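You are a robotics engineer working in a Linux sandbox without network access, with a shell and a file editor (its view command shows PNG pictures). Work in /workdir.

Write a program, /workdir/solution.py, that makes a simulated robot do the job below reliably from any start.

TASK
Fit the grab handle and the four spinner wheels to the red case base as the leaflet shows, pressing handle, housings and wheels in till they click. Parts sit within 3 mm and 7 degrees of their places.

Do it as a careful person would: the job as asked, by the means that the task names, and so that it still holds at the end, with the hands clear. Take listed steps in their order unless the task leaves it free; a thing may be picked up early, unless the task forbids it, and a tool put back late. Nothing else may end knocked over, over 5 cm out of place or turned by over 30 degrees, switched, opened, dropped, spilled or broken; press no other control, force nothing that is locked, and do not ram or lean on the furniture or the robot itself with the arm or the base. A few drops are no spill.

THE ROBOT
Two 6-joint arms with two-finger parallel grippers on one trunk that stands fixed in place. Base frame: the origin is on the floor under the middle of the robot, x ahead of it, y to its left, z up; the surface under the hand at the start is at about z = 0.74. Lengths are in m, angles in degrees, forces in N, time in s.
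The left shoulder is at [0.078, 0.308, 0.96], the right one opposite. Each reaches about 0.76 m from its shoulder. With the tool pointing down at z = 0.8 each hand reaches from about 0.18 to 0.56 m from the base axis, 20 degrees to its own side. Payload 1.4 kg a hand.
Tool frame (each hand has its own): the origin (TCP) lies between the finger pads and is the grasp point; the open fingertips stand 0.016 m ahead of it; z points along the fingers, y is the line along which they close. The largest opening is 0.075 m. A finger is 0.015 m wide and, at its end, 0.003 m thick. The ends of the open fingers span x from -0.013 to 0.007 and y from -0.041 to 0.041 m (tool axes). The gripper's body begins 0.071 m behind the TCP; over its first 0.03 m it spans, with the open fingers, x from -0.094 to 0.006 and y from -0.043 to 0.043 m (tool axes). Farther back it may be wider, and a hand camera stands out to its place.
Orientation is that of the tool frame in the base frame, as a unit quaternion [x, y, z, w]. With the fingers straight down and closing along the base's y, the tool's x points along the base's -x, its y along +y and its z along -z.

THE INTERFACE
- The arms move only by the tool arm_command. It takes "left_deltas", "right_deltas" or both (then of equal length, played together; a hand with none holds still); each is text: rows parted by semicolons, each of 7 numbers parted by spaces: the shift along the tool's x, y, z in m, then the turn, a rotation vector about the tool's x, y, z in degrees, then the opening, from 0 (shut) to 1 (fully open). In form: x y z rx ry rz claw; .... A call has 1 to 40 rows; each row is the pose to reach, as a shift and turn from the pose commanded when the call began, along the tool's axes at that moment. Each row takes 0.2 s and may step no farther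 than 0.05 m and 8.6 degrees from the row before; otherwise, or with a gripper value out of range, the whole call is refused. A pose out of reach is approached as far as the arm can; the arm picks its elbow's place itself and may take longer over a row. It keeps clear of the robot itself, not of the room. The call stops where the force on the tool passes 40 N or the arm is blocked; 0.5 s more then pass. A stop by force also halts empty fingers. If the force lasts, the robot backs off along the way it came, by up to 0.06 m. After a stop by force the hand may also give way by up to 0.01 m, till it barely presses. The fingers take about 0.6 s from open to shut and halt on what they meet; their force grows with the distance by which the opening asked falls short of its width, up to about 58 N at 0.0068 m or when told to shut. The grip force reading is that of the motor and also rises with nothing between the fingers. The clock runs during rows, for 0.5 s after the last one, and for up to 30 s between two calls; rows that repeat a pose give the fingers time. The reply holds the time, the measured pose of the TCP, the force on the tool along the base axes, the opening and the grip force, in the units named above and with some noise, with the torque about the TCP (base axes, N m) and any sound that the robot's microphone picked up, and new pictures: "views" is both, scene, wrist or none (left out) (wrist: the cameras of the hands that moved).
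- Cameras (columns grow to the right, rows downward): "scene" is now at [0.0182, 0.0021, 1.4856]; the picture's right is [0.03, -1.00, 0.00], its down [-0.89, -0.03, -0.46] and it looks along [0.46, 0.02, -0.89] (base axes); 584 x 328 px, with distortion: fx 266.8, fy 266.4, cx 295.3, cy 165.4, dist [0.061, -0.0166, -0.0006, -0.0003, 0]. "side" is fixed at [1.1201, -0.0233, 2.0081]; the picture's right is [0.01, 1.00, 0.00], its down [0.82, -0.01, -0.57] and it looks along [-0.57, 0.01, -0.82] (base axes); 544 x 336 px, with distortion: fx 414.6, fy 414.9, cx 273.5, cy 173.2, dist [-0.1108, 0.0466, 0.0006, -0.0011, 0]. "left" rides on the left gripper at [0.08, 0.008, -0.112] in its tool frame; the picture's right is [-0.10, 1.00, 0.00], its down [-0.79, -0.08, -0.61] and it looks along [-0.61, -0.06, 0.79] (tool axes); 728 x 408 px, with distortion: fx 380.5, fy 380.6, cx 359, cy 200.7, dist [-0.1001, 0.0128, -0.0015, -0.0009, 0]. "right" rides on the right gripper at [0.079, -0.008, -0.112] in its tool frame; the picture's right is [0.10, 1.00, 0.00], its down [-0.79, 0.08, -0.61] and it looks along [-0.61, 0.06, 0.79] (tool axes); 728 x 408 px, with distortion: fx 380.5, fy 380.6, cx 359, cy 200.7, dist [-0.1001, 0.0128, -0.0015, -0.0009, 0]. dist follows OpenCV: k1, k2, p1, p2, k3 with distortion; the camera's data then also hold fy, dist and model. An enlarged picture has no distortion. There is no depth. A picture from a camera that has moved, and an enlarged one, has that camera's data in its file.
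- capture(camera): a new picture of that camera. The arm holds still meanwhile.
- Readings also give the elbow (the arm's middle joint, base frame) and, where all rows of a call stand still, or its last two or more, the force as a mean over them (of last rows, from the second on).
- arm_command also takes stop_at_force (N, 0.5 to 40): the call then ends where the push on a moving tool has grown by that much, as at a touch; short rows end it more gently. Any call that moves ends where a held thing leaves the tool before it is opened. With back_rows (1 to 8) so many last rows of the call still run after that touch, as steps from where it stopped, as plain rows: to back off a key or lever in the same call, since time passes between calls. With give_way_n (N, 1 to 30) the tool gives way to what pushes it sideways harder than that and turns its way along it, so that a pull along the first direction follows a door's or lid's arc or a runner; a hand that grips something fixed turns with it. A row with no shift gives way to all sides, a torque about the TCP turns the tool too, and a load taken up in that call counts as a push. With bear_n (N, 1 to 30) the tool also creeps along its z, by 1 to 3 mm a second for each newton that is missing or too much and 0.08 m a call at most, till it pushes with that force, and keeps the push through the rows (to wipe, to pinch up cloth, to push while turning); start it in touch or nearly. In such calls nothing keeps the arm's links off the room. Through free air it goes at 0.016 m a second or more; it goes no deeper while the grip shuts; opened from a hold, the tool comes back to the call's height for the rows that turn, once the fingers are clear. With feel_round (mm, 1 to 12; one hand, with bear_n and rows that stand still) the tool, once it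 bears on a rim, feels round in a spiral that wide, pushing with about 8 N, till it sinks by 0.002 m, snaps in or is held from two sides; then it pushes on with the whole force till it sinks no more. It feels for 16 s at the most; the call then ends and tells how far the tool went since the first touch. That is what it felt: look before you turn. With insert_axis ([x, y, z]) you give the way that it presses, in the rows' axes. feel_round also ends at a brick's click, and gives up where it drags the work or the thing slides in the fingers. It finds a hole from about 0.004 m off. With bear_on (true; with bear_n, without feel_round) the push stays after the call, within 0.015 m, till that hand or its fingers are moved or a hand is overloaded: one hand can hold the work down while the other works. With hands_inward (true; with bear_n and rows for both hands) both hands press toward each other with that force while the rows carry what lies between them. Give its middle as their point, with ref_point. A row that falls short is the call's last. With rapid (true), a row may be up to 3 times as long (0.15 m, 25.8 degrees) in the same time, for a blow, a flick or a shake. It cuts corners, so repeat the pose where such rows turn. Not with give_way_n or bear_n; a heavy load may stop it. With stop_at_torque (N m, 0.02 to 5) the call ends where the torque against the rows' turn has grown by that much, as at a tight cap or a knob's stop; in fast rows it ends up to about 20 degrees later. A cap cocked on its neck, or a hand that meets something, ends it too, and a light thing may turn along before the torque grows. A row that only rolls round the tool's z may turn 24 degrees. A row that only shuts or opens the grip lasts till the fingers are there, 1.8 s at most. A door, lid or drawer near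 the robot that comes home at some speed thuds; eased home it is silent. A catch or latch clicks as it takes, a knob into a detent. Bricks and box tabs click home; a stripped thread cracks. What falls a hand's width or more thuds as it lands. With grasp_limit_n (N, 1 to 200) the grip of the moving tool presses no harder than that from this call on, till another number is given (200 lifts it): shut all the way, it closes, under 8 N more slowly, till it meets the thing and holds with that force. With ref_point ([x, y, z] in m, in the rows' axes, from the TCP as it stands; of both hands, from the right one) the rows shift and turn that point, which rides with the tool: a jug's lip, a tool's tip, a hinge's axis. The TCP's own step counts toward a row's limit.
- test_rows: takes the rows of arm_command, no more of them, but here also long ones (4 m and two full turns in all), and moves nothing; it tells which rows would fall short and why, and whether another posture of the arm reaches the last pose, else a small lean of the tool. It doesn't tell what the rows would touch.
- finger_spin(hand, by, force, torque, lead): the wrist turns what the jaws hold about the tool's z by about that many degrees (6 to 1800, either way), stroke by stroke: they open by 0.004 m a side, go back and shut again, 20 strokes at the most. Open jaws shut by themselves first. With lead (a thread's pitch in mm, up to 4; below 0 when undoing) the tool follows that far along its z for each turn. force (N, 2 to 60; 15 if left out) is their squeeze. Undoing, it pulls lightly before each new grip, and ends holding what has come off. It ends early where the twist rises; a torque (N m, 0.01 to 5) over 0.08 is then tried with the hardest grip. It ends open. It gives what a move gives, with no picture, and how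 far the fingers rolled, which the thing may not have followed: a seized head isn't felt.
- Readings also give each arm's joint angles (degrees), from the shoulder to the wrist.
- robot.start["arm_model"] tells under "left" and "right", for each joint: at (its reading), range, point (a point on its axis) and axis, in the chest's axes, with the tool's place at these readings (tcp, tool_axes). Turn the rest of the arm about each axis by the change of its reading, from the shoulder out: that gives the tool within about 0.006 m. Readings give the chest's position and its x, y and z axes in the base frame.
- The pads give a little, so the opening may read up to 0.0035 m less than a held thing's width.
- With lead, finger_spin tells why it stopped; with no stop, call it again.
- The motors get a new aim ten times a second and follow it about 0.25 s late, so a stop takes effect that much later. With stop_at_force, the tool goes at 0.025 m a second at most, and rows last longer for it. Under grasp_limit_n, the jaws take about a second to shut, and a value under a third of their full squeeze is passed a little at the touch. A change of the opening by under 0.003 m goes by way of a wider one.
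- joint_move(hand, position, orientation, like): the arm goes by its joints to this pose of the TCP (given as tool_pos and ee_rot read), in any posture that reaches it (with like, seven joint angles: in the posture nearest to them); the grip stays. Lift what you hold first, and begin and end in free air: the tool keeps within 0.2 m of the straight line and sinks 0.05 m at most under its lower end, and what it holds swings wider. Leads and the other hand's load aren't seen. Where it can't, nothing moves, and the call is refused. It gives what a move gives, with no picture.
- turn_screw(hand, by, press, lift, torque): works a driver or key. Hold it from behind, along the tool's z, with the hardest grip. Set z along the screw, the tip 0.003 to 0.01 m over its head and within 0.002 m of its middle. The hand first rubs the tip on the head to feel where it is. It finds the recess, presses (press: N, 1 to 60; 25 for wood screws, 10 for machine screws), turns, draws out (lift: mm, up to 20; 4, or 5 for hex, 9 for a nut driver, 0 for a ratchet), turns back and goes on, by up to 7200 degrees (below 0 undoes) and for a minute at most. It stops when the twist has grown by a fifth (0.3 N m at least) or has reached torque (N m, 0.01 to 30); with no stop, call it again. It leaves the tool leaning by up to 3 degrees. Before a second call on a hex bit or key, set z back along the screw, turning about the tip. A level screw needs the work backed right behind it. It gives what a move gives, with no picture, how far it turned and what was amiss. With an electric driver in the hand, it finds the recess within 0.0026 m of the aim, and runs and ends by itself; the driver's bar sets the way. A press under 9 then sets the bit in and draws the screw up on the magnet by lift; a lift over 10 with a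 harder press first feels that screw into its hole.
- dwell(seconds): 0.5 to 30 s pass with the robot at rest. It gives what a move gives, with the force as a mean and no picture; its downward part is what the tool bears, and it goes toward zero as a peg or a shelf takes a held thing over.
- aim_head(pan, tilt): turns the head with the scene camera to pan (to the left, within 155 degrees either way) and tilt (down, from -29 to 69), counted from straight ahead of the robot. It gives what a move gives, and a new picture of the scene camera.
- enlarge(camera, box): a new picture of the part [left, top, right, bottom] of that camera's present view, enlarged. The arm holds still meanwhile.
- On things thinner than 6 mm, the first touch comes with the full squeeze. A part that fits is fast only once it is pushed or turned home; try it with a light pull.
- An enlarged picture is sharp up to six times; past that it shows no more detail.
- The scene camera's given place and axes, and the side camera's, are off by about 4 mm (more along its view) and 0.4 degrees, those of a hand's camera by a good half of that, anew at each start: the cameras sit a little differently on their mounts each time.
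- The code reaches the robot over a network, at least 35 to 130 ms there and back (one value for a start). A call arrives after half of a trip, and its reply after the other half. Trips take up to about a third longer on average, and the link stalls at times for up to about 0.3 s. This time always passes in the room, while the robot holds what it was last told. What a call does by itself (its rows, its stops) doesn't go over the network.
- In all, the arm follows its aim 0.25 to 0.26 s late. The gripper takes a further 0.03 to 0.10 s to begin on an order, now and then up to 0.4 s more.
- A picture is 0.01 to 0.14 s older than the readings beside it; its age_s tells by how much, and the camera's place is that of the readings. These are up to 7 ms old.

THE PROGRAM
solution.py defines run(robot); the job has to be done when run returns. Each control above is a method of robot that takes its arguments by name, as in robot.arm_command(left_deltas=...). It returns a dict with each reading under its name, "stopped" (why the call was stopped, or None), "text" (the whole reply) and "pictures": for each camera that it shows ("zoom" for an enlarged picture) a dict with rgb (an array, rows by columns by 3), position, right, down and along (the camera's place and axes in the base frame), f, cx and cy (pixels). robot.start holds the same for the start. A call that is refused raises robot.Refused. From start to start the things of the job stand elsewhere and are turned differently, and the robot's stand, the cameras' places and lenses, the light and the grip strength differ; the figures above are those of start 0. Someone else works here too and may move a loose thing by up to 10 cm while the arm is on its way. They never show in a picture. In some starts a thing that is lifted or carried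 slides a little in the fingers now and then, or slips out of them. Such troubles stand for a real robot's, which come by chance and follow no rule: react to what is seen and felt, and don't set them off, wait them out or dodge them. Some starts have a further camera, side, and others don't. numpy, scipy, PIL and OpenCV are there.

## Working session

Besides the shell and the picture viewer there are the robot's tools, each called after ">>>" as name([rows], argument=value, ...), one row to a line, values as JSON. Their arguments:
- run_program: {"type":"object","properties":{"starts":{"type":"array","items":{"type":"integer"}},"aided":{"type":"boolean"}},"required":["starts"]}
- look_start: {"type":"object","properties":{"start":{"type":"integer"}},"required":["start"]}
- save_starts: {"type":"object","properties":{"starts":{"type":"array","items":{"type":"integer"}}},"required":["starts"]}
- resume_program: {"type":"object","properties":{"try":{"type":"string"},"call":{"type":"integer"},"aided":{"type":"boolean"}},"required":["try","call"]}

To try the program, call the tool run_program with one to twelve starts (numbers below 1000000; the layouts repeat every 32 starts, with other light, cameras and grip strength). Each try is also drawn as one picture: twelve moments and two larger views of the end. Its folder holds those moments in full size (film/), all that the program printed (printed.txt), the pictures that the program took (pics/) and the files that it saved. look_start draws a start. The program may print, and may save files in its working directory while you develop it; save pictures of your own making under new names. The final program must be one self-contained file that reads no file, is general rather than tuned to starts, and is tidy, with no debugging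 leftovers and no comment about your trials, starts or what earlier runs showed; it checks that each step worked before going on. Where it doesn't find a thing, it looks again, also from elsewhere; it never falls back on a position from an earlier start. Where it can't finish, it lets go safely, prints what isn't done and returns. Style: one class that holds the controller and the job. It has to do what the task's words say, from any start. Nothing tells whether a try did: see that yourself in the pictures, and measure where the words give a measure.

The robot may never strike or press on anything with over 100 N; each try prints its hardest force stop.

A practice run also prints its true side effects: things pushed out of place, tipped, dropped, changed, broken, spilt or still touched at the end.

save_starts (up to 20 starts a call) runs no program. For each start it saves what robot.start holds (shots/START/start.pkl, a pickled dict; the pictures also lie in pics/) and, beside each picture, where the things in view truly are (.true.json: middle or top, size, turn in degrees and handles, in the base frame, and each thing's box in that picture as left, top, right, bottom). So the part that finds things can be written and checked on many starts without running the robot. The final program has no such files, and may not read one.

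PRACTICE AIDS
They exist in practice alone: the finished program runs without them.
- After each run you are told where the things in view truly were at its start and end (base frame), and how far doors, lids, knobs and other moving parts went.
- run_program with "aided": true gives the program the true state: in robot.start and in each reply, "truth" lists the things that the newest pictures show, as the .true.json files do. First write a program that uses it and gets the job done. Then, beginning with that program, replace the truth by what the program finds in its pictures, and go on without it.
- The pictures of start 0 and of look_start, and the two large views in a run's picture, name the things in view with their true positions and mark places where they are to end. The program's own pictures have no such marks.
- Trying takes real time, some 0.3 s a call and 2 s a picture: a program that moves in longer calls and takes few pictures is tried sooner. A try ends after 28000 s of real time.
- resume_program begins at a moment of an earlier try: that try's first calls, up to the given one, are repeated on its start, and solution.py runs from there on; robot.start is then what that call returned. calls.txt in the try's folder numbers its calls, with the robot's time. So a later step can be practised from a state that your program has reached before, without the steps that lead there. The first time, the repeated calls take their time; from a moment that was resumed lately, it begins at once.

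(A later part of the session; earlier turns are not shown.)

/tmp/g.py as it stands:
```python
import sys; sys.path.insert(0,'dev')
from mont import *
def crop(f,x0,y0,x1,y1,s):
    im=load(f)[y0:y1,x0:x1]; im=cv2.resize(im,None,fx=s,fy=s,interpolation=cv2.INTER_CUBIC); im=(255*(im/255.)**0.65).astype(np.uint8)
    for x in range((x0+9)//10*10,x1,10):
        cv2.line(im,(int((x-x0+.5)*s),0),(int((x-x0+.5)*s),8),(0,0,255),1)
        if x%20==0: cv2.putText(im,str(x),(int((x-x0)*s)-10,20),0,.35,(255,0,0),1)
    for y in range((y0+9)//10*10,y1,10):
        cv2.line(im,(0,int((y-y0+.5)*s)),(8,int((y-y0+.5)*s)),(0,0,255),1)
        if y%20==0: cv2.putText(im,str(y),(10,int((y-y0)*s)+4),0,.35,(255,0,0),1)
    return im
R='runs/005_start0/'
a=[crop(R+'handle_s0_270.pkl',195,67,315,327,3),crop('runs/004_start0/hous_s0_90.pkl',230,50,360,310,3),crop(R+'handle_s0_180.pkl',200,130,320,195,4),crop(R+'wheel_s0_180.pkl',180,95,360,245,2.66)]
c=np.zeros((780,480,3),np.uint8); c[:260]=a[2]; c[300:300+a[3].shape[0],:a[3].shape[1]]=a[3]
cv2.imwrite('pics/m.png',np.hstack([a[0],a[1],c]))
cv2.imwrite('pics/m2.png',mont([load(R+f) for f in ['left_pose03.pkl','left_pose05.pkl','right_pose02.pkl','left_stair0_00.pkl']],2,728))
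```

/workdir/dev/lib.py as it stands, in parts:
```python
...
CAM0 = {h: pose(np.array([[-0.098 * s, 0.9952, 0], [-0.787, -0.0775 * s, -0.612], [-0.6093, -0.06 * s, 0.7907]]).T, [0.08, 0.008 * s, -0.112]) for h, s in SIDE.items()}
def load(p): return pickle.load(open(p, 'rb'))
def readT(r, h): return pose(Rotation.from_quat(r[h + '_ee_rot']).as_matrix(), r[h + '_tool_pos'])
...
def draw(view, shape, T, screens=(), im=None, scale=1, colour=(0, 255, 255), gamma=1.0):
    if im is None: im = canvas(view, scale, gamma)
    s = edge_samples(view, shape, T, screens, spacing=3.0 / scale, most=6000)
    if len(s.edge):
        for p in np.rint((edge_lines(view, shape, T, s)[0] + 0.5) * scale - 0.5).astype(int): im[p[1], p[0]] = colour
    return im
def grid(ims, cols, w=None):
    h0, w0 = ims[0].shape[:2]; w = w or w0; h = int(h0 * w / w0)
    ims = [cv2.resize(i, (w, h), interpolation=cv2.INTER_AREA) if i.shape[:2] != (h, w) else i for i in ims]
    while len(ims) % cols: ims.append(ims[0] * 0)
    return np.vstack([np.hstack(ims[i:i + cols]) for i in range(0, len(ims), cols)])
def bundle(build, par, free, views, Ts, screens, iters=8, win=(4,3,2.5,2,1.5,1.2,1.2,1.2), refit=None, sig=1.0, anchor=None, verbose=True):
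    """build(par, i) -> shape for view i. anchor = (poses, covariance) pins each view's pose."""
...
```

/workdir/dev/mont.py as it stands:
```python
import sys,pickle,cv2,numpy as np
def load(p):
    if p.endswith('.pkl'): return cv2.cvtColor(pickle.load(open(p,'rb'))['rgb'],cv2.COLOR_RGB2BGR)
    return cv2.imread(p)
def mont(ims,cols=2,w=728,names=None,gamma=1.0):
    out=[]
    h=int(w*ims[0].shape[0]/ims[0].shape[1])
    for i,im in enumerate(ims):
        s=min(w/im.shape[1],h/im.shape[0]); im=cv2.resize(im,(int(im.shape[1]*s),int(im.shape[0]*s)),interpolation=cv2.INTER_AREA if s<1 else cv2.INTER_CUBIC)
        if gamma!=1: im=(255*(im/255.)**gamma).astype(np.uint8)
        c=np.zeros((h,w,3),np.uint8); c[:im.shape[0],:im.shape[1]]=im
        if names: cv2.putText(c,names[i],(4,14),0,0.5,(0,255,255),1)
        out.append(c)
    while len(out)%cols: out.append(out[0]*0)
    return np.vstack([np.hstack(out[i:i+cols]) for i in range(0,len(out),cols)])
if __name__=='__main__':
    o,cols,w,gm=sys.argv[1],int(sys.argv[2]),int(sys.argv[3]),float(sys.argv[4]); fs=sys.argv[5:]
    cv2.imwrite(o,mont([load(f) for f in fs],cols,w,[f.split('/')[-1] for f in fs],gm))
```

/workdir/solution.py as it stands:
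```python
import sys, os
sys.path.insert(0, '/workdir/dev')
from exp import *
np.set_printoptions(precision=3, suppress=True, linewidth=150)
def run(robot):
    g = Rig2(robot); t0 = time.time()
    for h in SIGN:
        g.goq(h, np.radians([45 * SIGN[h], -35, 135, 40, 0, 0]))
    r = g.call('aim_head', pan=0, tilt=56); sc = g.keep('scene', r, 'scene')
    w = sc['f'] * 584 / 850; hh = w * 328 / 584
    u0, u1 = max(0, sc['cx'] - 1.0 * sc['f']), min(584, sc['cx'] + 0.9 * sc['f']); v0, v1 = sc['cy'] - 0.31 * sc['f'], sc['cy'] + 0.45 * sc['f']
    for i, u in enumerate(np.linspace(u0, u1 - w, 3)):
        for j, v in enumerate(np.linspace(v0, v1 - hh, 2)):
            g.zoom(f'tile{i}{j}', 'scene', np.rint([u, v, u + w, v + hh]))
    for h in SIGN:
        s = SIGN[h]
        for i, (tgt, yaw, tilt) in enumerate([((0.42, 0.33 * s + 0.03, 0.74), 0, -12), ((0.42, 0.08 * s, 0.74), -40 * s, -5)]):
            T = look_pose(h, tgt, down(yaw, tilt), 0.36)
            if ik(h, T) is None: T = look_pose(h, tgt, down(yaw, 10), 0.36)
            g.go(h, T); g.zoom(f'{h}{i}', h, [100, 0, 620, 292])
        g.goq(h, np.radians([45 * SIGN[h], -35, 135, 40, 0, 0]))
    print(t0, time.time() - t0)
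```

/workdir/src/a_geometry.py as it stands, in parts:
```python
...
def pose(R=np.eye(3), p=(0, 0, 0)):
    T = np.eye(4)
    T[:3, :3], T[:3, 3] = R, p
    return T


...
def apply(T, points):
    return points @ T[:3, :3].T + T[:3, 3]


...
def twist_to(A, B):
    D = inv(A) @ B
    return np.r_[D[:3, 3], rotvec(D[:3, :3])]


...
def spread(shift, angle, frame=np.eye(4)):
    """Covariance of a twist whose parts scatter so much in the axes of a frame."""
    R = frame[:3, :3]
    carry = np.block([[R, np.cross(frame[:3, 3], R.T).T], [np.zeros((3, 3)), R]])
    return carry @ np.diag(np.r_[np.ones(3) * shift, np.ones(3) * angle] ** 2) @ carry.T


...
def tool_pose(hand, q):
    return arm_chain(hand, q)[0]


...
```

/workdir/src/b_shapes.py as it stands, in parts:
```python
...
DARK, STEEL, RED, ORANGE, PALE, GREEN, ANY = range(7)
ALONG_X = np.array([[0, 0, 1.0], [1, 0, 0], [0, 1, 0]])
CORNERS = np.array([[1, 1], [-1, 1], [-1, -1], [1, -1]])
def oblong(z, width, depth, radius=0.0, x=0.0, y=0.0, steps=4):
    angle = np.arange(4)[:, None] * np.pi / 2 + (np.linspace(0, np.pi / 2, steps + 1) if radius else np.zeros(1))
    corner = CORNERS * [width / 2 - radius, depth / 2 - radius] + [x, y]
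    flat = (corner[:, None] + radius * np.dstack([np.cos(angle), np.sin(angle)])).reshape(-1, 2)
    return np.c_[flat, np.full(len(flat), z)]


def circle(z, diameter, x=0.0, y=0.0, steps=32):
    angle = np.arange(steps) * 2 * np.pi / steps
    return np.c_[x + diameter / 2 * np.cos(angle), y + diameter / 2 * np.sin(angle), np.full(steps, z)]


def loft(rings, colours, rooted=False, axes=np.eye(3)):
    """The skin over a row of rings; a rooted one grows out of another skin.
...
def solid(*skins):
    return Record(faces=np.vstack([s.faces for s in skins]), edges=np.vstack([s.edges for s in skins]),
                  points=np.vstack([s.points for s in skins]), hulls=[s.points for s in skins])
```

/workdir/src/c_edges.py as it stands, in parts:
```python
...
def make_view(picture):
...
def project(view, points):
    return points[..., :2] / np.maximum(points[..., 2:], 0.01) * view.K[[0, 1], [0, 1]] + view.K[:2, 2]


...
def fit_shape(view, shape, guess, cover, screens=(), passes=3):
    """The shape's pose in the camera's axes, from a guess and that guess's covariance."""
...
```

```bash
cd /workdir; cat > dev/pmodels.py <<'E'
from lib import *
FORK = dict(sl=18.3, sd=10, sc=1.2, ct=5, cd=30, t=13, b0=-13.3, b1=13.3, z1=10, z2=22.8, z3=28.6, t0=0.8, t1=24, p0=2.3, p1=23.7, slot=8, z4=36, top=39.7, tx=9.3, tin=2.4, tout=2.4)
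def fork(p,i=0):
    g = Record(**p)
    side = np.array([(g.b0, g.ct), (g.b1, g.ct), (g.t1, g.z2), (g.t1, g.z3), (g.t0, g.z3), (g.b0, g.z1)])
    skins = [loft([circle(-g.sl, g.sd - 2 * g.sc, steps=20), circle(-g.sl + g.sc, g.sd, steps=20), circle(0, g.sd, steps=20)],STEEL),
             loft([circle(0, g.cd), circle(g.ct, g.cd)],STEEL),
             loft([np.c_[side, np.full(6, x)] for x in (-g.t / 2, g.t / 2)],STEEL, axes=ALONG_X)]
    w = (g.p1 - g.p0 - g.slot) / 2
    for y, s in ((g.p0 + w / 2, 1), (g.p1 - w / 2, -1)):
        skins.append(loft([oblong(g.z3, g.t, w, 0, 0, y), oblong(g.z4, g.t, w, 0, 0, y), oblong(g.top, g.tx, w - g.tin - g.tout, 0, 0, y + s * (g.tout - g.tin) / 2)], STEEL, True))
    return solid(*skins)
HOUS = dict(pl=9, pw=36, pr=2, pc=1, t=8, r=9, d0=42, d1=28.8, h=19, h0=13.6, h1=10.6, hc=1.5, rv=20, rd=4.7, rh=0.6, w=54)
def housing(p,i=0):
    g = Record(**p)
    skins = [loft([oblong(-g.pl, g.pw - 2 * g.pc, g.pw - 2 * g.pc, g.pr), oblong(-g.pl + g.pc, g.pw, g.pw, g.pr), oblong(0, g.pw, g.pw, g.pr)],DARK),
             loft([oblong(0, g.w, g.w, g.r), oblong(g.t, g.w, g.w, g.r)],DARK),
             loft([circle(g.t, g.d0), circle(g.h, g.d1), circle(g.h, g.h0), circle(g.h - g.hc, g.h1), circle(g.t + .05, g.h1)], DARK, True)]
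    for a,b in CORNERS: skins.append(loft([circle(g.t, g.rd, a * g.rv, b * g.rv, 12), circle(g.t + g.rh, g.rd, a * g.rv, b * g.rv, 12)], ANY, True))
    return solid(*skins)
WHEEL = dict(D=50, xi=7.2, xo=19.2, c=1.5, cx=1.5, hub=35, hubi=35, rim=29, rec=2, ax=7)
def wheel(p,i=0):
    g = Record(**p)
    rings = [circle(g.xi, g.hubi), circle(g.xi, g.D - 2 * g.c), circle(g.xi + g.cx, g.D), circle(g.xo - g.cx, g.D), circle(g.xo, g.D - 2 * g.c), circle(g.xo, g.hub), circle(g.xo, g.rim), circle(g.xo - g.rec, g.rim - 1)]
    cols = [ORANGE, DARK, DARK, DARK, DARK, DARK, ORANGE, ORANGE, ORANGE]
    return solid(loft(rings, cols, axes=ALONG_X), loft(rings, cols, axes=rz(np.pi) @ ALONG_X), loft([circle(-g.xi, g.ax, steps=12), circle(g.xi, g.ax, steps=12)], ANY, axes=ALONG_X))
HANDLE = dict(pl=9, px=14, py=18, pr=1, lx=18, ly=22, lr=1.5, lh=16, x=45, L=116, W=22, r=8, c=2.5, cz=2.5, c0=2, top=28)
def handle(p,i=0):
    g = Record(**p)
    skins = [loft([oblong(g.lh, g.L - 2 * g.c0, g.W - 2 * g.c0, g.r - g.c0), oblong(g.lh + g.c0, g.L, g.W, g.r), oblong(g.top - g.cz, g.L, g.W, g.r), oblong(g.top, g.L - 2 * g.c, g.W - 2 * g.c, g.r - g.c)],DARK)]
    for x in (-g.x, g.x):
        skins += [loft([oblong(z, g.px, g.py, g.pr, x, steps=2) for z in (-g.pl, 0)],DARK), loft([oblong(z, g.lx, g.ly, g.lr, x, steps=2) for z in (0, g.lh + 1)],DARK)]
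    return solid(*skins)
BASE = {'L':300,'top':44,'W': 190, 'r': 22, 'foot': 5.7, 'ch': 5.0, 'chz': 6, 'sx': 112, 'sy': 57, 'so': 48.8, 'si': 36.6, 'sh': 9, 'sr': 5.3, 'sc': 1.5, 'hx': 45, 'hox': 22.8, 'hoy': 26.8, 'hix': 14.6, 'hiy': 18.6, 'hr': 3.4, 'hh': 9, 'ry1': 44.5, 'ry2': 65.5, 'rl': 156, 'rw': 7, 'rh': 0.6,'fo':1}
def base(p,i=0):
    g = Record(**p); top = g.top
    skins = [loft([oblong(z, 300+2*g.fo, 190+2*g.fo, g.r + 1, steps=6) for z in (0,g.foot)],DARK),
             loft([oblong(g.foot, g.L, g.W, g.r, steps=6), oblong(top - g.chz, g.L, g.W, g.r, steps=6), oblong(top, g.L - 2 * g.ch, g.W - 2 * g.ch, g.r - g.ch, steps=6)], RED, True)]
    def socket(x, y, ox, oy, ix, iy, h, r):
        return loft([oblong(top, ox, oy, r, x, y), oblong(top + h, ox, oy, r, x, y), oblong(top + h, ix + 2 * g.sc, iy + 2 * g.sc, 0.3, x, y), oblong(top + h - g.sc, ix, iy, 0.3, x, y), oblong(top + 0.05, ix, iy, 0.3, x, y)], RED, True)
    for a in (-1, 1):
        skins.append(socket(a * g.hx, 0, g.hox, g.hoy, g.hix, g.hiy, g.hh, g.hr))
        for b in (-1, 1): skins.append(socket(a * g.sx, b * g.sy, g.so, g.so, g.si, g.si, g.sh, g.sr))
        for y in (g.ry1, g.ry2): skins.append(loft([oblong(top, g.rl, g.rw, 0, 0, a * y), oblong(top + g.rh, g.rl, g.rw, 0, 0, a * y)], RED, True))
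    return solid(*skins)
FINGER = ((-66, -62, 12, 25), (-51, -48, 12.2, 17.8), (-13.5, -26.6, 8.5, 6.5), (6.6, -12.9, 6.9, 4.3), (16, -3.7, 6.6, 2.9))
def fingers(w, pad=0):
    return solid(*[loft([oblong(z+pad*(z>10), f - b + 2*pad, t+2*pad, 0, (f + b) / 2, s * (500 * w + t / 2)) for z, b, f, t in FINGER], DARK, True) for s in (1, -1)])
def down(yaw=0.0, tilt=0.0, lean=0.0): return rz(yaw*DEG) @ ry(-tilt*DEG) @ rx(lean*DEG) @ np.diag([-1.0, 1, -1])
E
cat /tmp/t6.py | head -20 | cut -c1-250
cat > /tmp/t7.py <<'E'
import sys; sys.path.insert(0,'/workdir/dev')
from pmodels import *
def multi(v,S,G,sc,t=.008):
    rng=np.random.default_rng(1); best=None
    for k in range(14):
        g=G.copy(); g[:3,3]+=rng.normal(size=3)*t*(k>0)
        f=fit_shape(v,S,g,spread(.004,3*DEG),sc,passes=4)
        if best is None or f.support>best.support: best=f
    return best
def job(build,par,fixed,items):
    S=build(par); V=[];Ts=[];Sc=[]
    for f,h,Tw,Tt in items:
        p=load(f); v=make_view(p); tool=readT(p['read'],h); w=p['read'][h+'_width']
        if Tw is None: Tw=tool@Tt
        sc=[apply(inv(v.pose)@tool,fingers(w,2.5).faces)] if '_s0' not in f else []
        G=inv(v.pose)@Tw; r=multi(v,S,G,sc)
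        if '_s0' in f: 
            sc=[apply(r.pose@inv(Tt),fingers(w,3).faces)]; r=multi(v,S,r.pose,sc,.003)
        V.append(v);Ts.append(r.pose);Sc.append(sc)
    for k in range(2): par=bundle(build,par,[k for k in par if k not in fixed],V,Ts,Sc,refit=spread(.001,1.5*DEG),win=(5,4,3,2,1.5,1.5,1.2,1.2),verbose=k==1,sig=.5)
    S=build(par); ims=[]
    for v,T,sc in zip(V,Ts,Sc):
        im=draw(v,S,T,sc,gamma=.6); u=project(v,T[:3,3]).astype(int); x=np.clip(u[0]-170,0,im.shape[1]-340); y=np.clip(u[1]-160,0,im.shape[0]-320); ims.append(im[y:y+320,x:x+340])
    return ims
R3,R4,R5=['/workdir/runs/00%d_start0/'%i for i in (3,4,5)]
Rm=rz(np.radians(-165))@rx(np.radians(-68)); TF=pose(Rm,np.array([.38,.225,.754])-Rm@[0,.0045,.011])
ims=job(fork,FORK,('cd',),[(f,'left',TF,None) for f in sorted(glob.glob(R5+'forkC*.pkl')+glob.glob(R3+'forkA?z.pkl'))])
TH=pose(rz(np.radians(-164)),(.267,.177,.7487)); Tt=inv(pose(down(16),(0.262,0.177,0.764)))@TH
ims+=job(housing,HOUS,('w',),[(R3+'hous0z.pkl','left',TH,None),(R3+'hous1z.pkl','left',TH,None),(R4+'hous_pre.pkl','left',TH,None),(R4+'hous_own.pkl','left',None,Tt)]+[(R4+f'hous_s0_{a}.pkl','left',None,Tt) for a in(135,180,225)])
TW=pose(rz(np.radians(-108)),(.462,-.424,.765)); Tt=inv(pose(down(-18),(0.4614,-0.4231,0.7738)))@TW
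ims+=job(wheel,WHEEL,('D',),[(R3+'wheel1z.pkl','right',TW,None),(R3+'wheel2z.pkl','right',TW,None),(R5+'wheel_own.pkl','right',None,Tt)]+[(R5+f'wheel_s0_{a}.pkl','right',None,Tt) for a in(135,180,225,315)])
TG=pose(rz(np.radians(88)),(.286,-.278,.7487)); Tt=inv(pose(down(88),(0.2863,-0.259,0.7786)))@TG
ims+=job(handle,HANDLE,('L','x'),[(R3+f'handle{i}z.pkl','right',TG,None) for i in (0,2)]+[(R5+f'handle_s0_{a}.pkl','right',None,Tt) for a in(135,180,225,270,315)])
cv2.imwrite('/tmp/v/a.png',grid(ims,7,280))
E
time python3 /tmp/t7.py
```

```text
import sys,time,pickle,glob; sys.path.insert(0,'/workdir/dev')
from bundle import *; from mont import mont
np.set_printoptions(precision=3,suppress=True,linewidth=150)
def multi(v,S,G,sc,t=.005,r=2.5):
    best=None
    for d in [(0,0)]+[(a,b) for a in(-.007,0,.007) for b in (-.007,0,.007)]:
        G2=G.copy(); G2[:2,3]+=d
        res=fit(v,S,G2,cov(t,r),sc,passes=4)
        if best is None or res[2]>best[2]: best=res
    return best
if __name__=='__main__':
    Rm=rz(np.radians(-165))@rx(np.radians(-68)); TF=pose(Rm,np.array([.38,.225,.754])-Rm@[0,.0045,.011])
    S=fork(FORK); V=[];Ts=[];Sc=[]
    for f in sorted(glob.glob('runs/005_start0/forkC*.pkl')+glob.glob('runs/003_start0/forkA?z.pkl')):
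        p=pickle.load(open(f,'rb')); v=View(p); sc=fscreen(p,'left'); G=inv(v.T)@TF
        T,H,s,n=multi(v,S,G,sc); print(f[-12:],'%.2f'%s,n,twist_to(G,T)*np.r_[[1000]*3,[57.3]*3])
        V.append(v);Ts.append(T);Sc.append(sc)
    par=FORK
    for k in range(3):
        par=bundle(fork,par,[k for k in FORK if k not in('cd',)],V,Ts,Sc,refit=cov(.001,1.5),win=(8,6,5,4,3,2,1.5,1.5))
support [0.6  0.64 0.55 0.67 0.62 0.54 0.52 0.54 0.61 0.58]
{'sl': 19.05, 'sd': 10.34, 'sc': 1.37, 'ct': 5.19, 't': 13.34, 'b0': -13.77, 'b1': 13.52, 'z1': 10.26, 'z2': 23.31, 'z3': 29.42, 't0': 0.77, 't1': 24.56, 'p0': 2.62, 'p1': 23.97, 'slot': 8.45, 'z4': 37.15, 'top': 40.74, 'tx': 9.74, 'tin': 2.44, 'tout': 1.9}
sd [0.03 0.02 0.02 0.02 0.02 0.03 0.06 0.03 0.1  0.04 0.04 0.06 0.04 0.06 0.04 0.05 0.05 0.07 0.04 0.04]
support [0.84 0.71 0.75 0.71 0.77 0.8  0.73]
{'pl': 9.09, 'pw': 35.71, 'pr': 1.78, 'pc': 0.0, 't': 7.63, 'r': 9.02, 'd0': 42.13, 'd1': 28.6, 'h': 18.74, 'h0': 13.57, 'h1': 10.76, 'hc': 1.45, 'rv': 20.1, 'rd': 4.58, 'rh': 0.7}
sd [0.05 0.21 0.35 0.04 0.03 0.06 0.03 0.03 0.04 0.04 0.04 0.05 0.02 0.03 0.04]
support [0.6  0.65 0.64 0.72 0.71 0.73 0.73]
{'xi': 7.2, 'xo': 19.34, 'c': 1.68, 'cx': 1.27, 'hub': 34.57, 'hubi': 34.76, 'rim': 30.23, 'rec': 2.03, 'ax': 7.03}
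sd [0.01 0.02 0.02 0.01 0.05 0.06 0.06 0.06 0.05]
support [0.79 0.69 0.76 0.72 0.74 0.77 0.79]
{'pl': 9.56, 'px': 13.67, 'py': 17.65, 'pr': 0.74, 'lx': 17.69, 'ly': 22.24, 'lr': 2.73, 'lh': 15.32, 'W': 22.08, 'r': 7.97, 'c': 2.7, 'cz': 3.13, 'c0': 2.47, 'top': 27.45}
sd [0.07 0.18 0.19 0.28 0.12 0.07 0.16 0.07 0.02 0.07 0.01 0.05 0.05 0.07]
real	0m30.624s
user	0m59.945s
sys	0m0.122s
```

View /tmp/v/a.png

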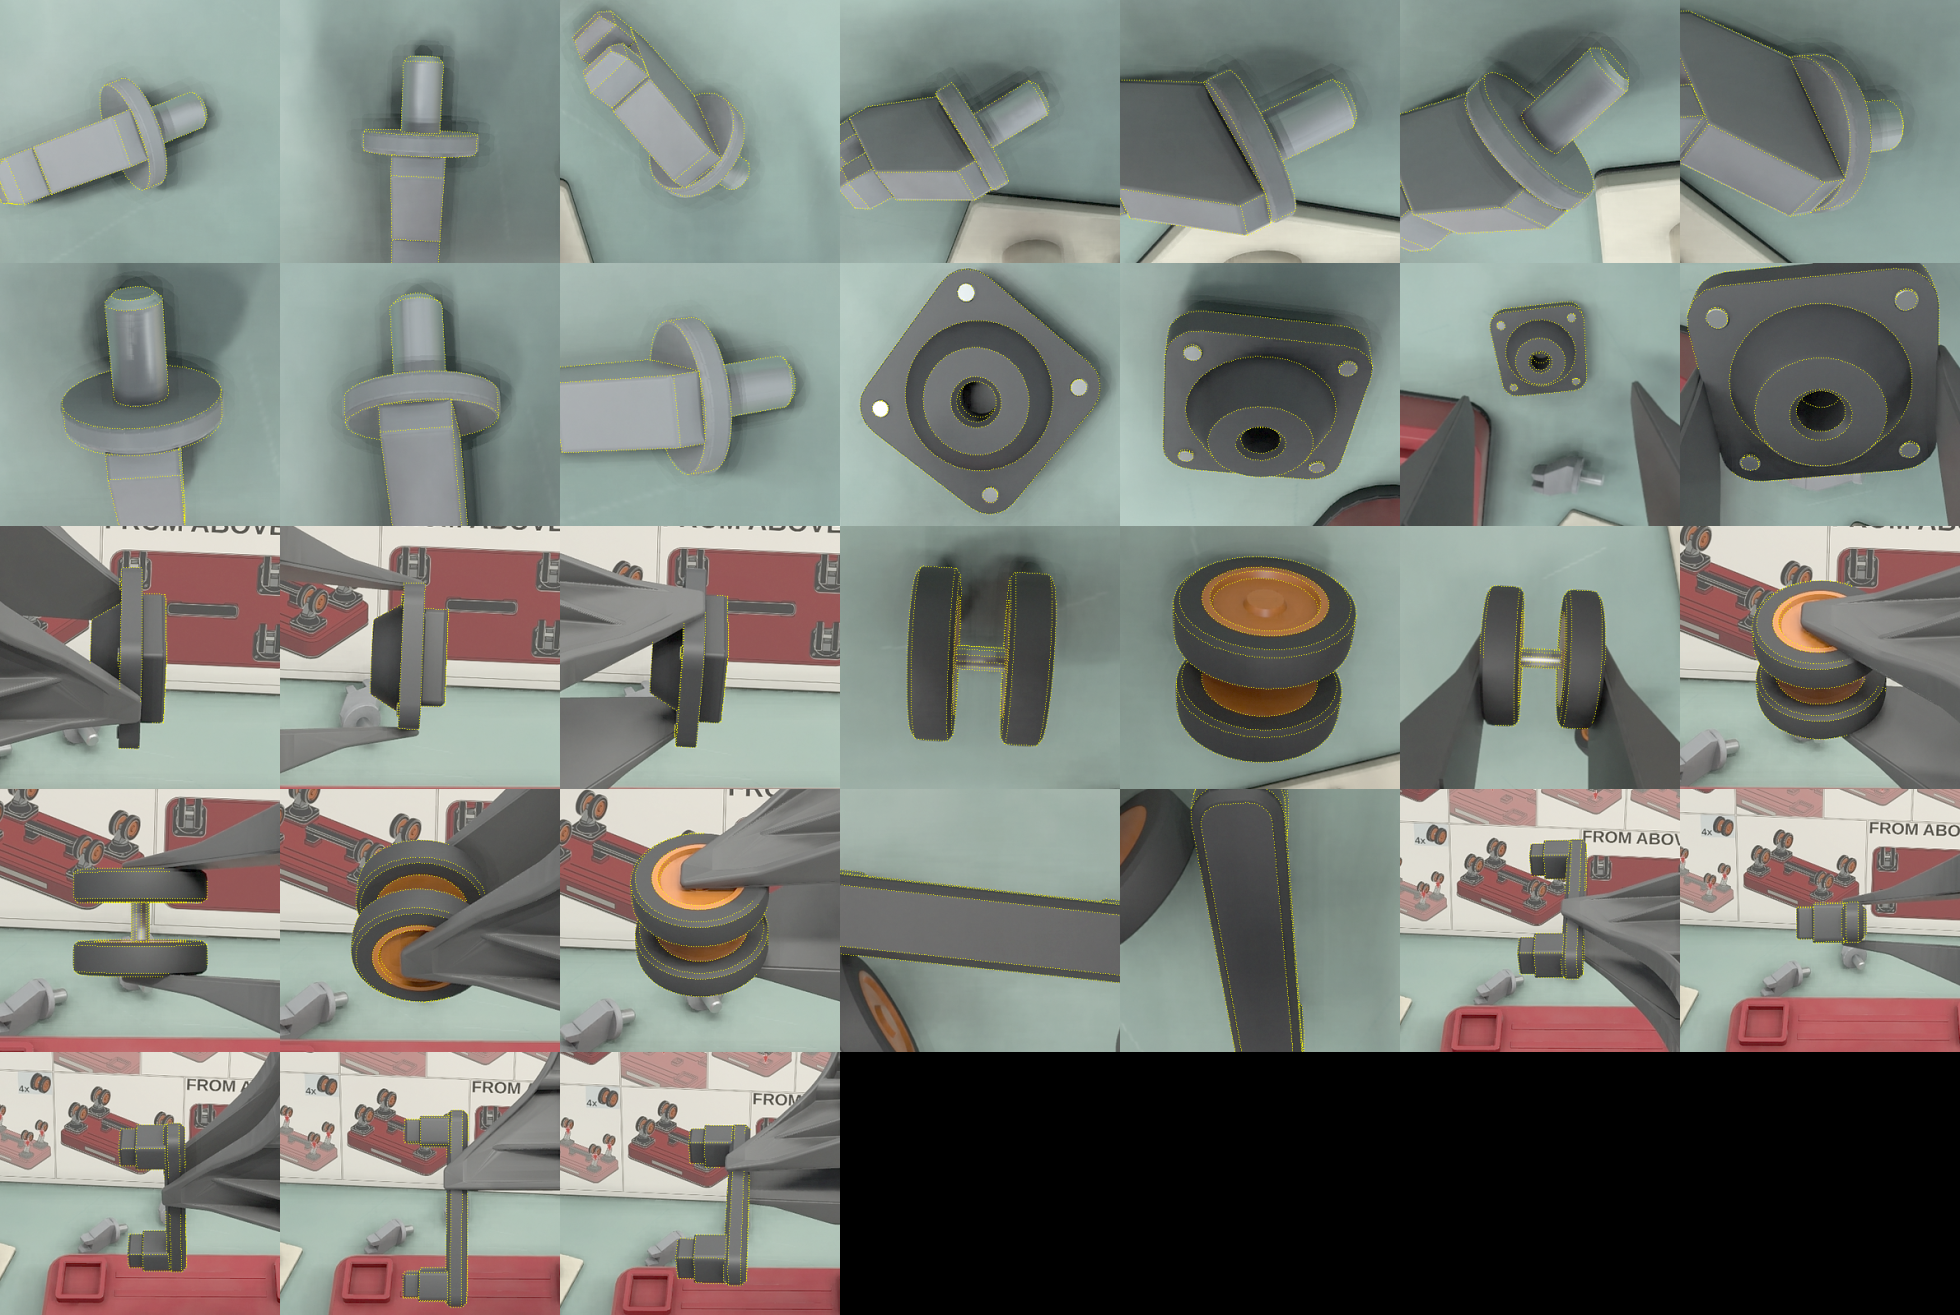

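```bash
cd /workdir; python3 /tmp/t4.py | cut -c1-150 | awk 'NR<=30 || NR%3==0'; grep -n "stair" -A12 runs/005_start0/solution.py | head -30
```

```text
joint 1
 cmd  [ 0.   0.3  0.6  0.9  1.2  1.5  1.2  0.9  0.6  0.3  0.  -0.3 -0.6 -0.9 -1.2 -1.5 -1.2 -0.9 -0.6 -0.3]
 read [-0.08  0.12  0.32  0.72  1.12  1.32  1.12  1.02  0.92  0.52  0.22  0.12 -0.38 -0.58 -0.78 -1.08 -0.98 -0.78 -0.68 -0.48]
 t-r  [1.1  0.91 0.86 0.87 0.86 0.82 1.03 1.12 1.16 1.23 1.17 1.24 1.25 1.28 1.21 1.27 1.17 0.98 0.88 0.95]
 torq [ 0.5   0.04  0.02 -0.15 -0.14  0.09 -0.34  0.37  0.3  -0.05  0.01 -0.19  0.21  0.49 -0.14 -0.08  0.03  0.01 -0.02 -0.16]
joint 2
 cmd  [ 0.   0.3  0.6  0.9  1.2  1.5  1.2  0.9  0.6  0.3  0.  -0.3 -0.6 -0.9 -1.2 -1.5 -1.2 -0.9 -0.6 -0.3]
 read [ 0.39  0.39  0.39  0.49  0.59  0.89  0.89  0.89  0.89  0.89  0.89  0.79  0.59  0.29 -0.01 -0.11 -0.21 -0.21 -0.21 -0.21]
 t-r  [1.95 1.96 1.97 1.94 1.86 1.87 1.88 1.93 1.94 1.92 1.94 2.03 1.99 2.   2.02 2.03 1.95 1.97 1.93 1.91]
 torq [-0.47 -0.07 -0.08  0.65 -0.42  0.29  0.03  0.    0.02  0.7  -0.09 -0.27 -0.25 -0.01  0.15 -0.16 -0.35  0.36 -0.22 -0.14]
joint 3
 cmd  [ 0.   0.3  0.6  0.9  1.2  1.5  1.2  0.9  0.6  0.3  0.  -0.3 -0.6 -0.9 -1.2 -1.5 -1.2 -0.9 -0.6 -0.3]
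 read [ 0.26  0.36  0.76  0.76  1.46  1.46  1.46  1.26  1.26  0.56  0.46  0.06 -0.04 -0.64 -1.14 -1.34 -1.34 -0.84 -0.64 -0.64]
 t-r  [-1.71 -1.65 -1.62 -1.62 -1.66 -1.65 -1.65 -1.67 -1.72 -1.74 -1.6  -1.76 -1.77 -1.79 -1.75 -1.76 -1.8  -1.7  -1.75 -1.74]
 torq [-0.58 -0.15  0.42 -0.24 -0.16 -0.49  0.4   0.    0.37  0.53  0.65  0.74  0.63  0.34  0.62 -0.11  0.16  0.37 -0.67 -0.42]
joint 4
 cmd  [ 0.   0.6  1.2  1.8  2.4  3.   2.4  1.8  1.2  0.6  0.  -0.6 -1.2 -1.8 -2.4 -3.  -2.4 -1.8 -1.2 -0.6]
 read [ 0.04  0.24  0.94  1.64  2.34  2.64  2.64  2.24  1.74  1.04  0.24 -0.36 -0.76 -1.16 -1.86 -2.46 -2.56 -1.86 -1.26 -0.46]
 t-r  [1.81 1.82 1.78 1.73 1.7  1.88 1.92 1.76 1.8  1.87 1.91 1.9  1.85 1.95 1.9  1.91 1.95 1.86 1.85 1.86]
 torq [ 0.26 -0.47 -0.33  0.19  0.33  0.14  0.32  0.1   0.16  0.01  0.01 -0.27 -0.09 -0.08 -0.37 -0.2  -0.18 -0.13 -0.03  0.34]
joint 5
 cmd  [ 0.   0.6  1.2  1.8  2.4  3.   2.4  1.8  1.2  0.6  0.  -0.6 -1.2 -1.8 -2.4 -3.  -2.4 -1.8 -1.2 -0.6]
 read [-0.21  0.09  0.69  1.39  1.99  2.59  2.49  2.09  1.59  1.19  0.49 -0.31 -0.71 -1.41 -2.11 -2.91 -2.71 -2.01 -1.71 -1.01]
 t-r  [-0.7  -0.7  -0.71 -0.74 -0.77 -0.75 -0.66 -0.64 -0.61 -0.54 -0.59 -0.55 -0.51 -0.54 -0.59 -0.53 -0.68 -0.71 -0.71 -0.76]
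 torq [-0.19 -0.2  -0.04 -0.    0.13 -0.02 -0.09  0.03 -0.05 -0.07  0.11 -0.03  0.03  0.07 -0.14  0.03 -0.14 -0.11 -0.03 -0.12]
joint 6
 cmd  [ 0.   0.6  1.2  1.8  2.4  3.   2.4  1.8  1.2  0.6  0.  -0.6 -1.2 -1.8 -2.4 -3.  -2.4 -1.8 -1.2 -0.6]
 read [-0.27  0.33  0.93  1.53  1.93  2.63  2.63  2.13  1.53  1.03  0.53 -0.17 -0.87 -1.57 -2.27 -2.77 -2.67 -2.07 -1.37 -1.07]
 t-r  [1.16 1.08 1.13 1.13 1.06 1.1  1.1  1.2  1.22 1.18 1.2  1.17 1.2  1.22 1.24 1.17 1.11 1.08 1.09 1.1 ]
 torq [-0.04 -0.04 -0.01 -0.01 -0.04 -0.04 -0.02 -0.03  0.05  0.02  0.04 -0.    0.    0.06  0.02  0.06  0.04 -0.02 -0.03 -0.07]
l [-43.  16. 118.  20.  21. -15.] [-0.31  0.49 -0.2   0.33  0.29  0.37] [ 1.47  1.84 -0.78  0.76 -1.16  2.08]
l [-26.  38.  72.  73.  -3. -77.] [-0.27 -0.41  0.07 -0.53 -0.19  0.26] [ 0.81  1.9  -1.86  1.88 -0.36  0.94]
l [-34.  29.  74.  76.   4.   2.] [ 0.39 -0.51  0.23 -0.32 -0.4   0.77] [ 1.13  1.91 -1.72  1.76 -0.63  1.05]
l [-46.  21. 101.  56.  24. -88.] [ 0.28 -0.64  0.23 -0.15 -0.61  0.48] [ 1.79  1.19 -0.38  0.87 -0.56  1.69]
l [-40.  32.  76.  63.  10.  37.] [ 0.24 -0.74  0.49 -0.26 -0.14 -0.58] [ 1.22  1.9  -1.57  1.85 -0.74  1.14]
l [-18.  27. 101.  34. -30.  45.] [-0.29  0.82 -0.47  0.57  0.82 -0.56] [ 0.4   1.88 -1.86  2.1  -0.63  0.6 ]
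l [-22.  21.  97.  53. -12.   1.] [-0.13  0.97 -0.82  0.11  0.04  0.64] [ 0.67  1.93 -1.4   1.67 -0.63  1.  ]
r [ 40.  32.  82.  60.  12. -68.] [ 0.03 -0.11 -1.12  0.64 -0.54  0.47] [-0.26 -0.18 -0.09  0.91 -0.59  1.44]
r [ 42.  42.  67.  77. -24.  96.] [ 0.14 -0.7   0.33 -0.48  0.35 -0.42] [ 0.18  0.38 -0.93  0.31 -0.27  1.51]
r [ 57.  23.  98.  56. -31.  94.] [-0.31  0.62  0.09 -0.17  0.56 -0.26] [-0.11  0.23 -0.5   0.66 -0.38  1.51]
r [ 25.  37.  79.  66.  16. -25.] [ 0.3  -0.84  1.02 -0.86 -0.42 -0.25] [ 0.12  0.16 -0.79  0.8  -0.6   1.47]
r [ 33.   9. 121.  25.  15. -41.] [ 0.35  0.99 -0.94  0.94 -0.59 -0.37] [-0.01 -0.4   0.07  0.95 -0.41  1.22]
r [ 23.  20. 109.  36.  15.  84.] [ 0.57 -0.75  0.72 -0.32 -0.54  0.  ] [-0.08  0.07 -0.89  1.13 -0.42  1.28]
r [ 67.  25.  96.  55. -35.  69.] [-0.36  0.47  0.24 -0.12  0.46 -0.43] [ 0.04 -0.    0.15  0.14 -0.35  1.5 ]
r [ 33.  38.  73.  65.   3. -48.] [ 0.09  0.79 -0.13  0.27 -0.35  0.22] [ 0.2   0.08 -0.41  0.9  -0.43  1.57]
27:                    q = q0.copy(); q[j] += a * st; g.goq(h, q, hold=2); rec(f'{h}_stair{j}_{k:02d}', h)
28-        g.go(h, pose(down(40 * s), (0.3, 0.45 * s, 1.0)))
29-    h = 'left'
30-    for i, (yaw, tilt) in enumerate([(15, 35), (-20, 35), (50, 30), (-75, 20), (-75, -20), (15, -15)]):
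31-        T = look_pose(h, (0.38, 0.225, 0.754), down(yaw, tilt), 0.2)
32-        if ik(h, T) is None: print('noik', i); continue
33-        g.go(h, T); g.zoom(f'forkC{i}', h, [359 - 110, 120 - 62, 359 + 110, 120 + 62])
34-    g.go(h, pose(down(40), (0.3, 0.45, 1.0)))
35-    jobs = [('right', 'wheel', (0.462, -0.424, 0.778), -18, 1.0), ('right', 'handle', (0.286, -0.258, 0.78), 88, 0.6)]
36-    for h, name, p, yaw, op in jobs:
37-        s = SIGN[h]
38-        T = pose(down(yaw), p); U = T.copy(); U[2, 3] += 0.1
39-        g.go(h, U, grip=op); g.line(h, T); g.line(h, T @ inv(g.T(h)) @ T)
```

```bash
cd /workdir; python3 - <<'E'
import sys; sys.path.insert(0,'dev')
from lib import *
def qr(h,a): s=SIDE[h]; return np.radians([-s * a[0], a[1], a[3], a[4], s * (a[5] - 90), -s * a[6]])
k=np.r_[[1000]*3,[57.3]*3]
for pat,h in (('runs/005_start0/left_pose*.pkl','left'),('runs/005_start0/right_pose*.pkl','right'),('runs/005_start0/left_stair[05]*.pkl','left'),('runs/006*/left?.pkl','left'),('runs/006*/right?.pkl','right')):
    A=[];B=[];C=[]
    for f in sorted(glob.glob(pat)):
        p=load(f); v=make_view(p); T=readT(p['read'],h); U,_,V=np.linalg.svd(CAM0[h][:3,:3]); M=pose(U@V,CAM0[h][:3,3])
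        Tc=v.pose@inv(M); Tq=tool_pose(h,qr(h,p['read'][h+'_joint angles']))
        A.append(twist_to(T,Tc)*k); B.append(twist_to(Tq,Tc)*k); C.append(twist_to(Tq,T)*k)
    print(pat); [print('  ',n,np.mean(X,0),np.std(X,0)) for n,X in (('read->cam',A),('q->cam',B),('q->read',C))]
for n in (0,1,2):
    st=load(f'shots/{n}/start.pkl'); print([ (twist_to(tool_pose(h,qr(h,st[h+'_joint angles'])),readT(st,h))*k) for h in SIDE], st['left_ee_rot'],st['left_tool_pos'])
E
```

```text
runs/005_start0/left_pose*.pkl
   read->cam [-0.48  0.34 -0.29 -0.   -0.02  0.06] [0.91 0.59 0.39 0.05 0.03 0.05]
   q->cam [-0.43  0.3  -0.26  0.01 -0.01  0.05] [0.95 0.58 0.4  0.05 0.05 0.04]
   q->read [ 0.04 -0.04  0.02  0.01  0.01 -0.01] [0.34 0.2  0.26 0.06 0.06 0.07]
runs/005_start0/right_pose*.pkl
   read->cam [-0.33  0.04  0.37  0.03 -0.    0.11] [0.32 0.26 0.17 0.05 0.06 0.05]
   q->cam [-0.28  0.03  0.34  0.04 -0.01  0.09] [0.38 0.34 0.28 0.05 0.04 0.04]
   q->read [ 0.05 -0.   -0.03  0.01 -0.   -0.01] [0.28 0.26 0.23 0.07 0.07 0.06]
runs/005_start0/left_stair[05]*.pkl
   read->cam [-0.17  0.95 -0.26 -0.02 -0.02  0.05] [0.17 0.18 0.17 0.04 0.05 0.03]
   q->cam [-0.2   0.9  -0.3  -0.03 -0.04  0.07] [0.3  0.24 0.31 0.03 0.07 0.05]
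   q->read [-0.04 -0.05 -0.04 -0.01 -0.03  0.02] [0.29 0.26 0.31 0.04 0.08 0.06]
runs/006*/left?.pkl
   read->cam [-0.53 -0.09 -0.24 -0.    0.02  0.04] [1.   0.67 0.28 0.07 0.05 0.07]
   q->cam [-0.6  -0.22 -0.13  0.01 -0.    0.04] [0.94 0.7  0.42 0.03 0.07 0.07]
   q->read [-0.08 -0.13  0.11  0.01 -0.03  0.  ] [0.17 0.13 0.24 0.05 0.02 0.05]
runs/006*/right?.pkl
   read->cam [-0.48  0.51  0.48  0.    0.01  0.01] [0.45 0.37 0.29 0.07 0.11 0.1 ]
   q->cam [-0.53  0.49  0.51 -0.01  0.04  0.01] [0.39 0.43 0.4  0.05 0.09 0.09]
   q->read [-0.05 -0.02  0.03 -0.02  0.03 -0.  ] [0.18 0.27 0.23 0.06 0.07 0.06]
[array([-0.3 , -0.13, -0.15, -0.01, -0.12, -0.02]), array([ 0.02,  0.08,  0.01, -0.01, -0.05,  0.  ])] [-0.001, 1.0, 0.005, -0.003] [0.2885, 0.4215, 0.969]
[array([ 0.25,  0.1 ,  0.45, -0.01,  0.08,  0.04]), array([-0.09,  0.02,  0.1 , -0.05, -0.04, -0.06])] [0.003, 1.0, 0.006, -0.008] [0.3384, 0.1992, 0.9712]
[array([-0.18, -0.05,  0.3 ,  0.02, -0.  ,  0.04]), array([-0.22,  0.12,  0.16, -0.06,  0.02,  0.01])] [0.003, 1.0, -0.005, 0.001] [0.3185, 0.0964, 0.9728]
```

```bash
cd /workdir; cat >> src/b_shapes.py <<'E'


def moved(shape, T):
    e, R = shape.edges, T[:3, :3]
    edges = np.c_[apply(T, e[:, :3]), apply(T, e[:, 3:6]), e[:, 6:9] @ R.T, e[:, 9:12] @ R.T, e[:, 12:]]
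    return Record(faces=apply(T, shape.faces), edges=edges, points=apply(T, shape.points))


def base_shape():
    def socket(x, y, width, depth, wall, radius):
        rim = [oblong(z, width + 2 * wall, depth + 2 * wall, radius, x, y) for z in (44, 53)]
        well = [oblong(z, width + flare, depth + flare, 0.3, x, y) for z, flare in ((53, 3), (51.5, 0), (44.05, 0))]
        return loft(rim + well, RED, True)
    body = [oblong(z, 300 - 2 * inset, 190 - 2 * inset, 22 - inset, steps=6) for z, inset in ((5.7, 0), (38, 0), (44, 5))]
    return solid(loft([oblong(z, 302, 192, 23, steps=6) for z in (0, 5.7)], DARK), loft(body, RED, True),
                 *[socket(x, y, 36.6, 36.6, 6.1, 5.3) for x, y in CORNERS * (112, 57)],
                 *[socket(x, 0, 14.6, 18.6, 4.1, 3.4) for x in (-45, 45)],
                 *[loft([oblong(z, 156, 7, 0, 0, y) for z in (44, 44.6)], RED, True) for y in (-65.5, -44.5, 44.5, 65.5)])


def handle_shape():
    bar = [oblong(z, 116 - 2 * inset, 22 - 2 * inset, 8 - inset) for z, inset in ((15.7, 2.5), (18, 0), (24.7, 0), (27.7, 2.7))]
    return solid(loft(bar, DARK), *[loft([oblong(z, 13.8, 17.8, 1, x, steps=2) for z in (-9, 0)], DARK) for x in (-45, 45)],
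                 *[loft([oblong(z, 17.8, 22, 2.7, x, steps=2) for z in (0, 17)], DARK) for x in (-45, 45)])


def housing_shape():
    dome = [circle(z, d) for z, d in ((7.8, 42.1), (18.9, 28.6), (18.9, 13.6), (17.4, 10.7), (7.85, 10.7))]
    return solid(loft([oblong(z, 35.8, 35.8, 2) for z in (-9, 0)], DARK), loft([oblong(z, 54, 54, 9) for z in (0, 7.8)], DARK),
                 loft(dome, DARK, True),
                 *[loft([circle(z, 4.6, x, y, 12) for z in (7.8, 8.5)], ANY, True) for x, y in CORNERS * 20.1])


def fork_shape():
    profile = np.array([(-13.4, 5), (13.1, 5), (23.9, 22.7), (23.9, 28.6), (0.75, 28.6), (-13.4, 10)])
    prongs = [[oblong(28.6, 13, 6.3, 0, 0, y), oblong(36.1, 13, 6.3, 0, 0, y), oblong(39.6, 9.5, 2.05, 0, 0, y + lean)]
              for y, lean in ((5.65, -0.3), (20.15, 0.3))]
    return solid(loft([circle(z, d, steps=20) for z, d in ((-18.5, 7.4), (-17.2, 10), (0, 10))], STEEL),
                 loft([circle(z, 29.2) for z in (0, 5)], STEEL),
                 loft([np.c_[profile, np.full(6, x)] for x in (-6.5, 6.5)], STEEL, axes=ALONG_X),
                 *[loft(rings, STEEL, True) for rings in prongs])


def wheel_shape():
    disc = [circle(x, d) for x, d in ((7.2, 34.8), (7.2, 46.7), (8.5, 50), (18, 50), (19.3, 46.7), (19.3, 34.6),
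                                      (19.3, 30.2), (17.3, 29.2))]
    colours = [ORANGE] + [DARK] * 5 + [ORANGE] * 3
    return solid(loft(disc, colours, axes=ALONG_X), loft(disc, colours, axes=rz(np.pi) @ ALONG_X),
                 loft([circle(x, 7, steps=12) for x in (-7.2, 7.2)], ANY, axes=ALONG_X))


FINGER = ((-66, -62, 12, 25), (-51, -48, 12.2, 17.8), (-13.5, -26.6, 8.5, 6.5), (6.6, -12.9, 6.9, 4.3), (16, -3.7, 6.6, 2.9))


def finger_shape(opening, pad=0.0):
    """Both fingers in the tool's axes; a section of FINGER is z, the back's and the front's x, the thickness."""
    return solid(*[loft([oblong(z + pad * (z > 10), front - back + 2 * pad, thick + 2 * pad, 0, (front + back) / 2,
                                side * (opening / MM + thick) / 2) for z, back, front, thick in FINGER], DARK, True)
                   for side in (1, -1)])


BASE = base_shape()
E
cat > src/g_control.py <<'E'
# ---------------------------------------------------------------- the controller and the job

FULL_OPENING = 0.075
WRIST_BOX = np.array([100, 0, 620, 292])
WRIST_CAMERA = {hand: pose(rz((90 + 5.65 * side) * DEG) @ rx(0.0) @ np.eye(3), (0, 0, 0)) for hand, side in SIDE.items()}
E
python3 - <<'E'
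import sys; sys.path.insert(0,'/workdir/dev')
from lib import *
for h in SIDE:
    print(Rotation.from_matrix(CAM0[h][:3,:3]).as_euler('ZXZ',degrees=True), Rotation.from_matrix(CAM0[h][:3,:3]).as_euler('ZXY',degrees=True))
E
```

```text
[ -84.38   37.74 -180.  ] [ 95.62 -37.74   0.  ]
[-95.62  37.74 180.  ] [ 84.38 -37.74  -0.  ]
```

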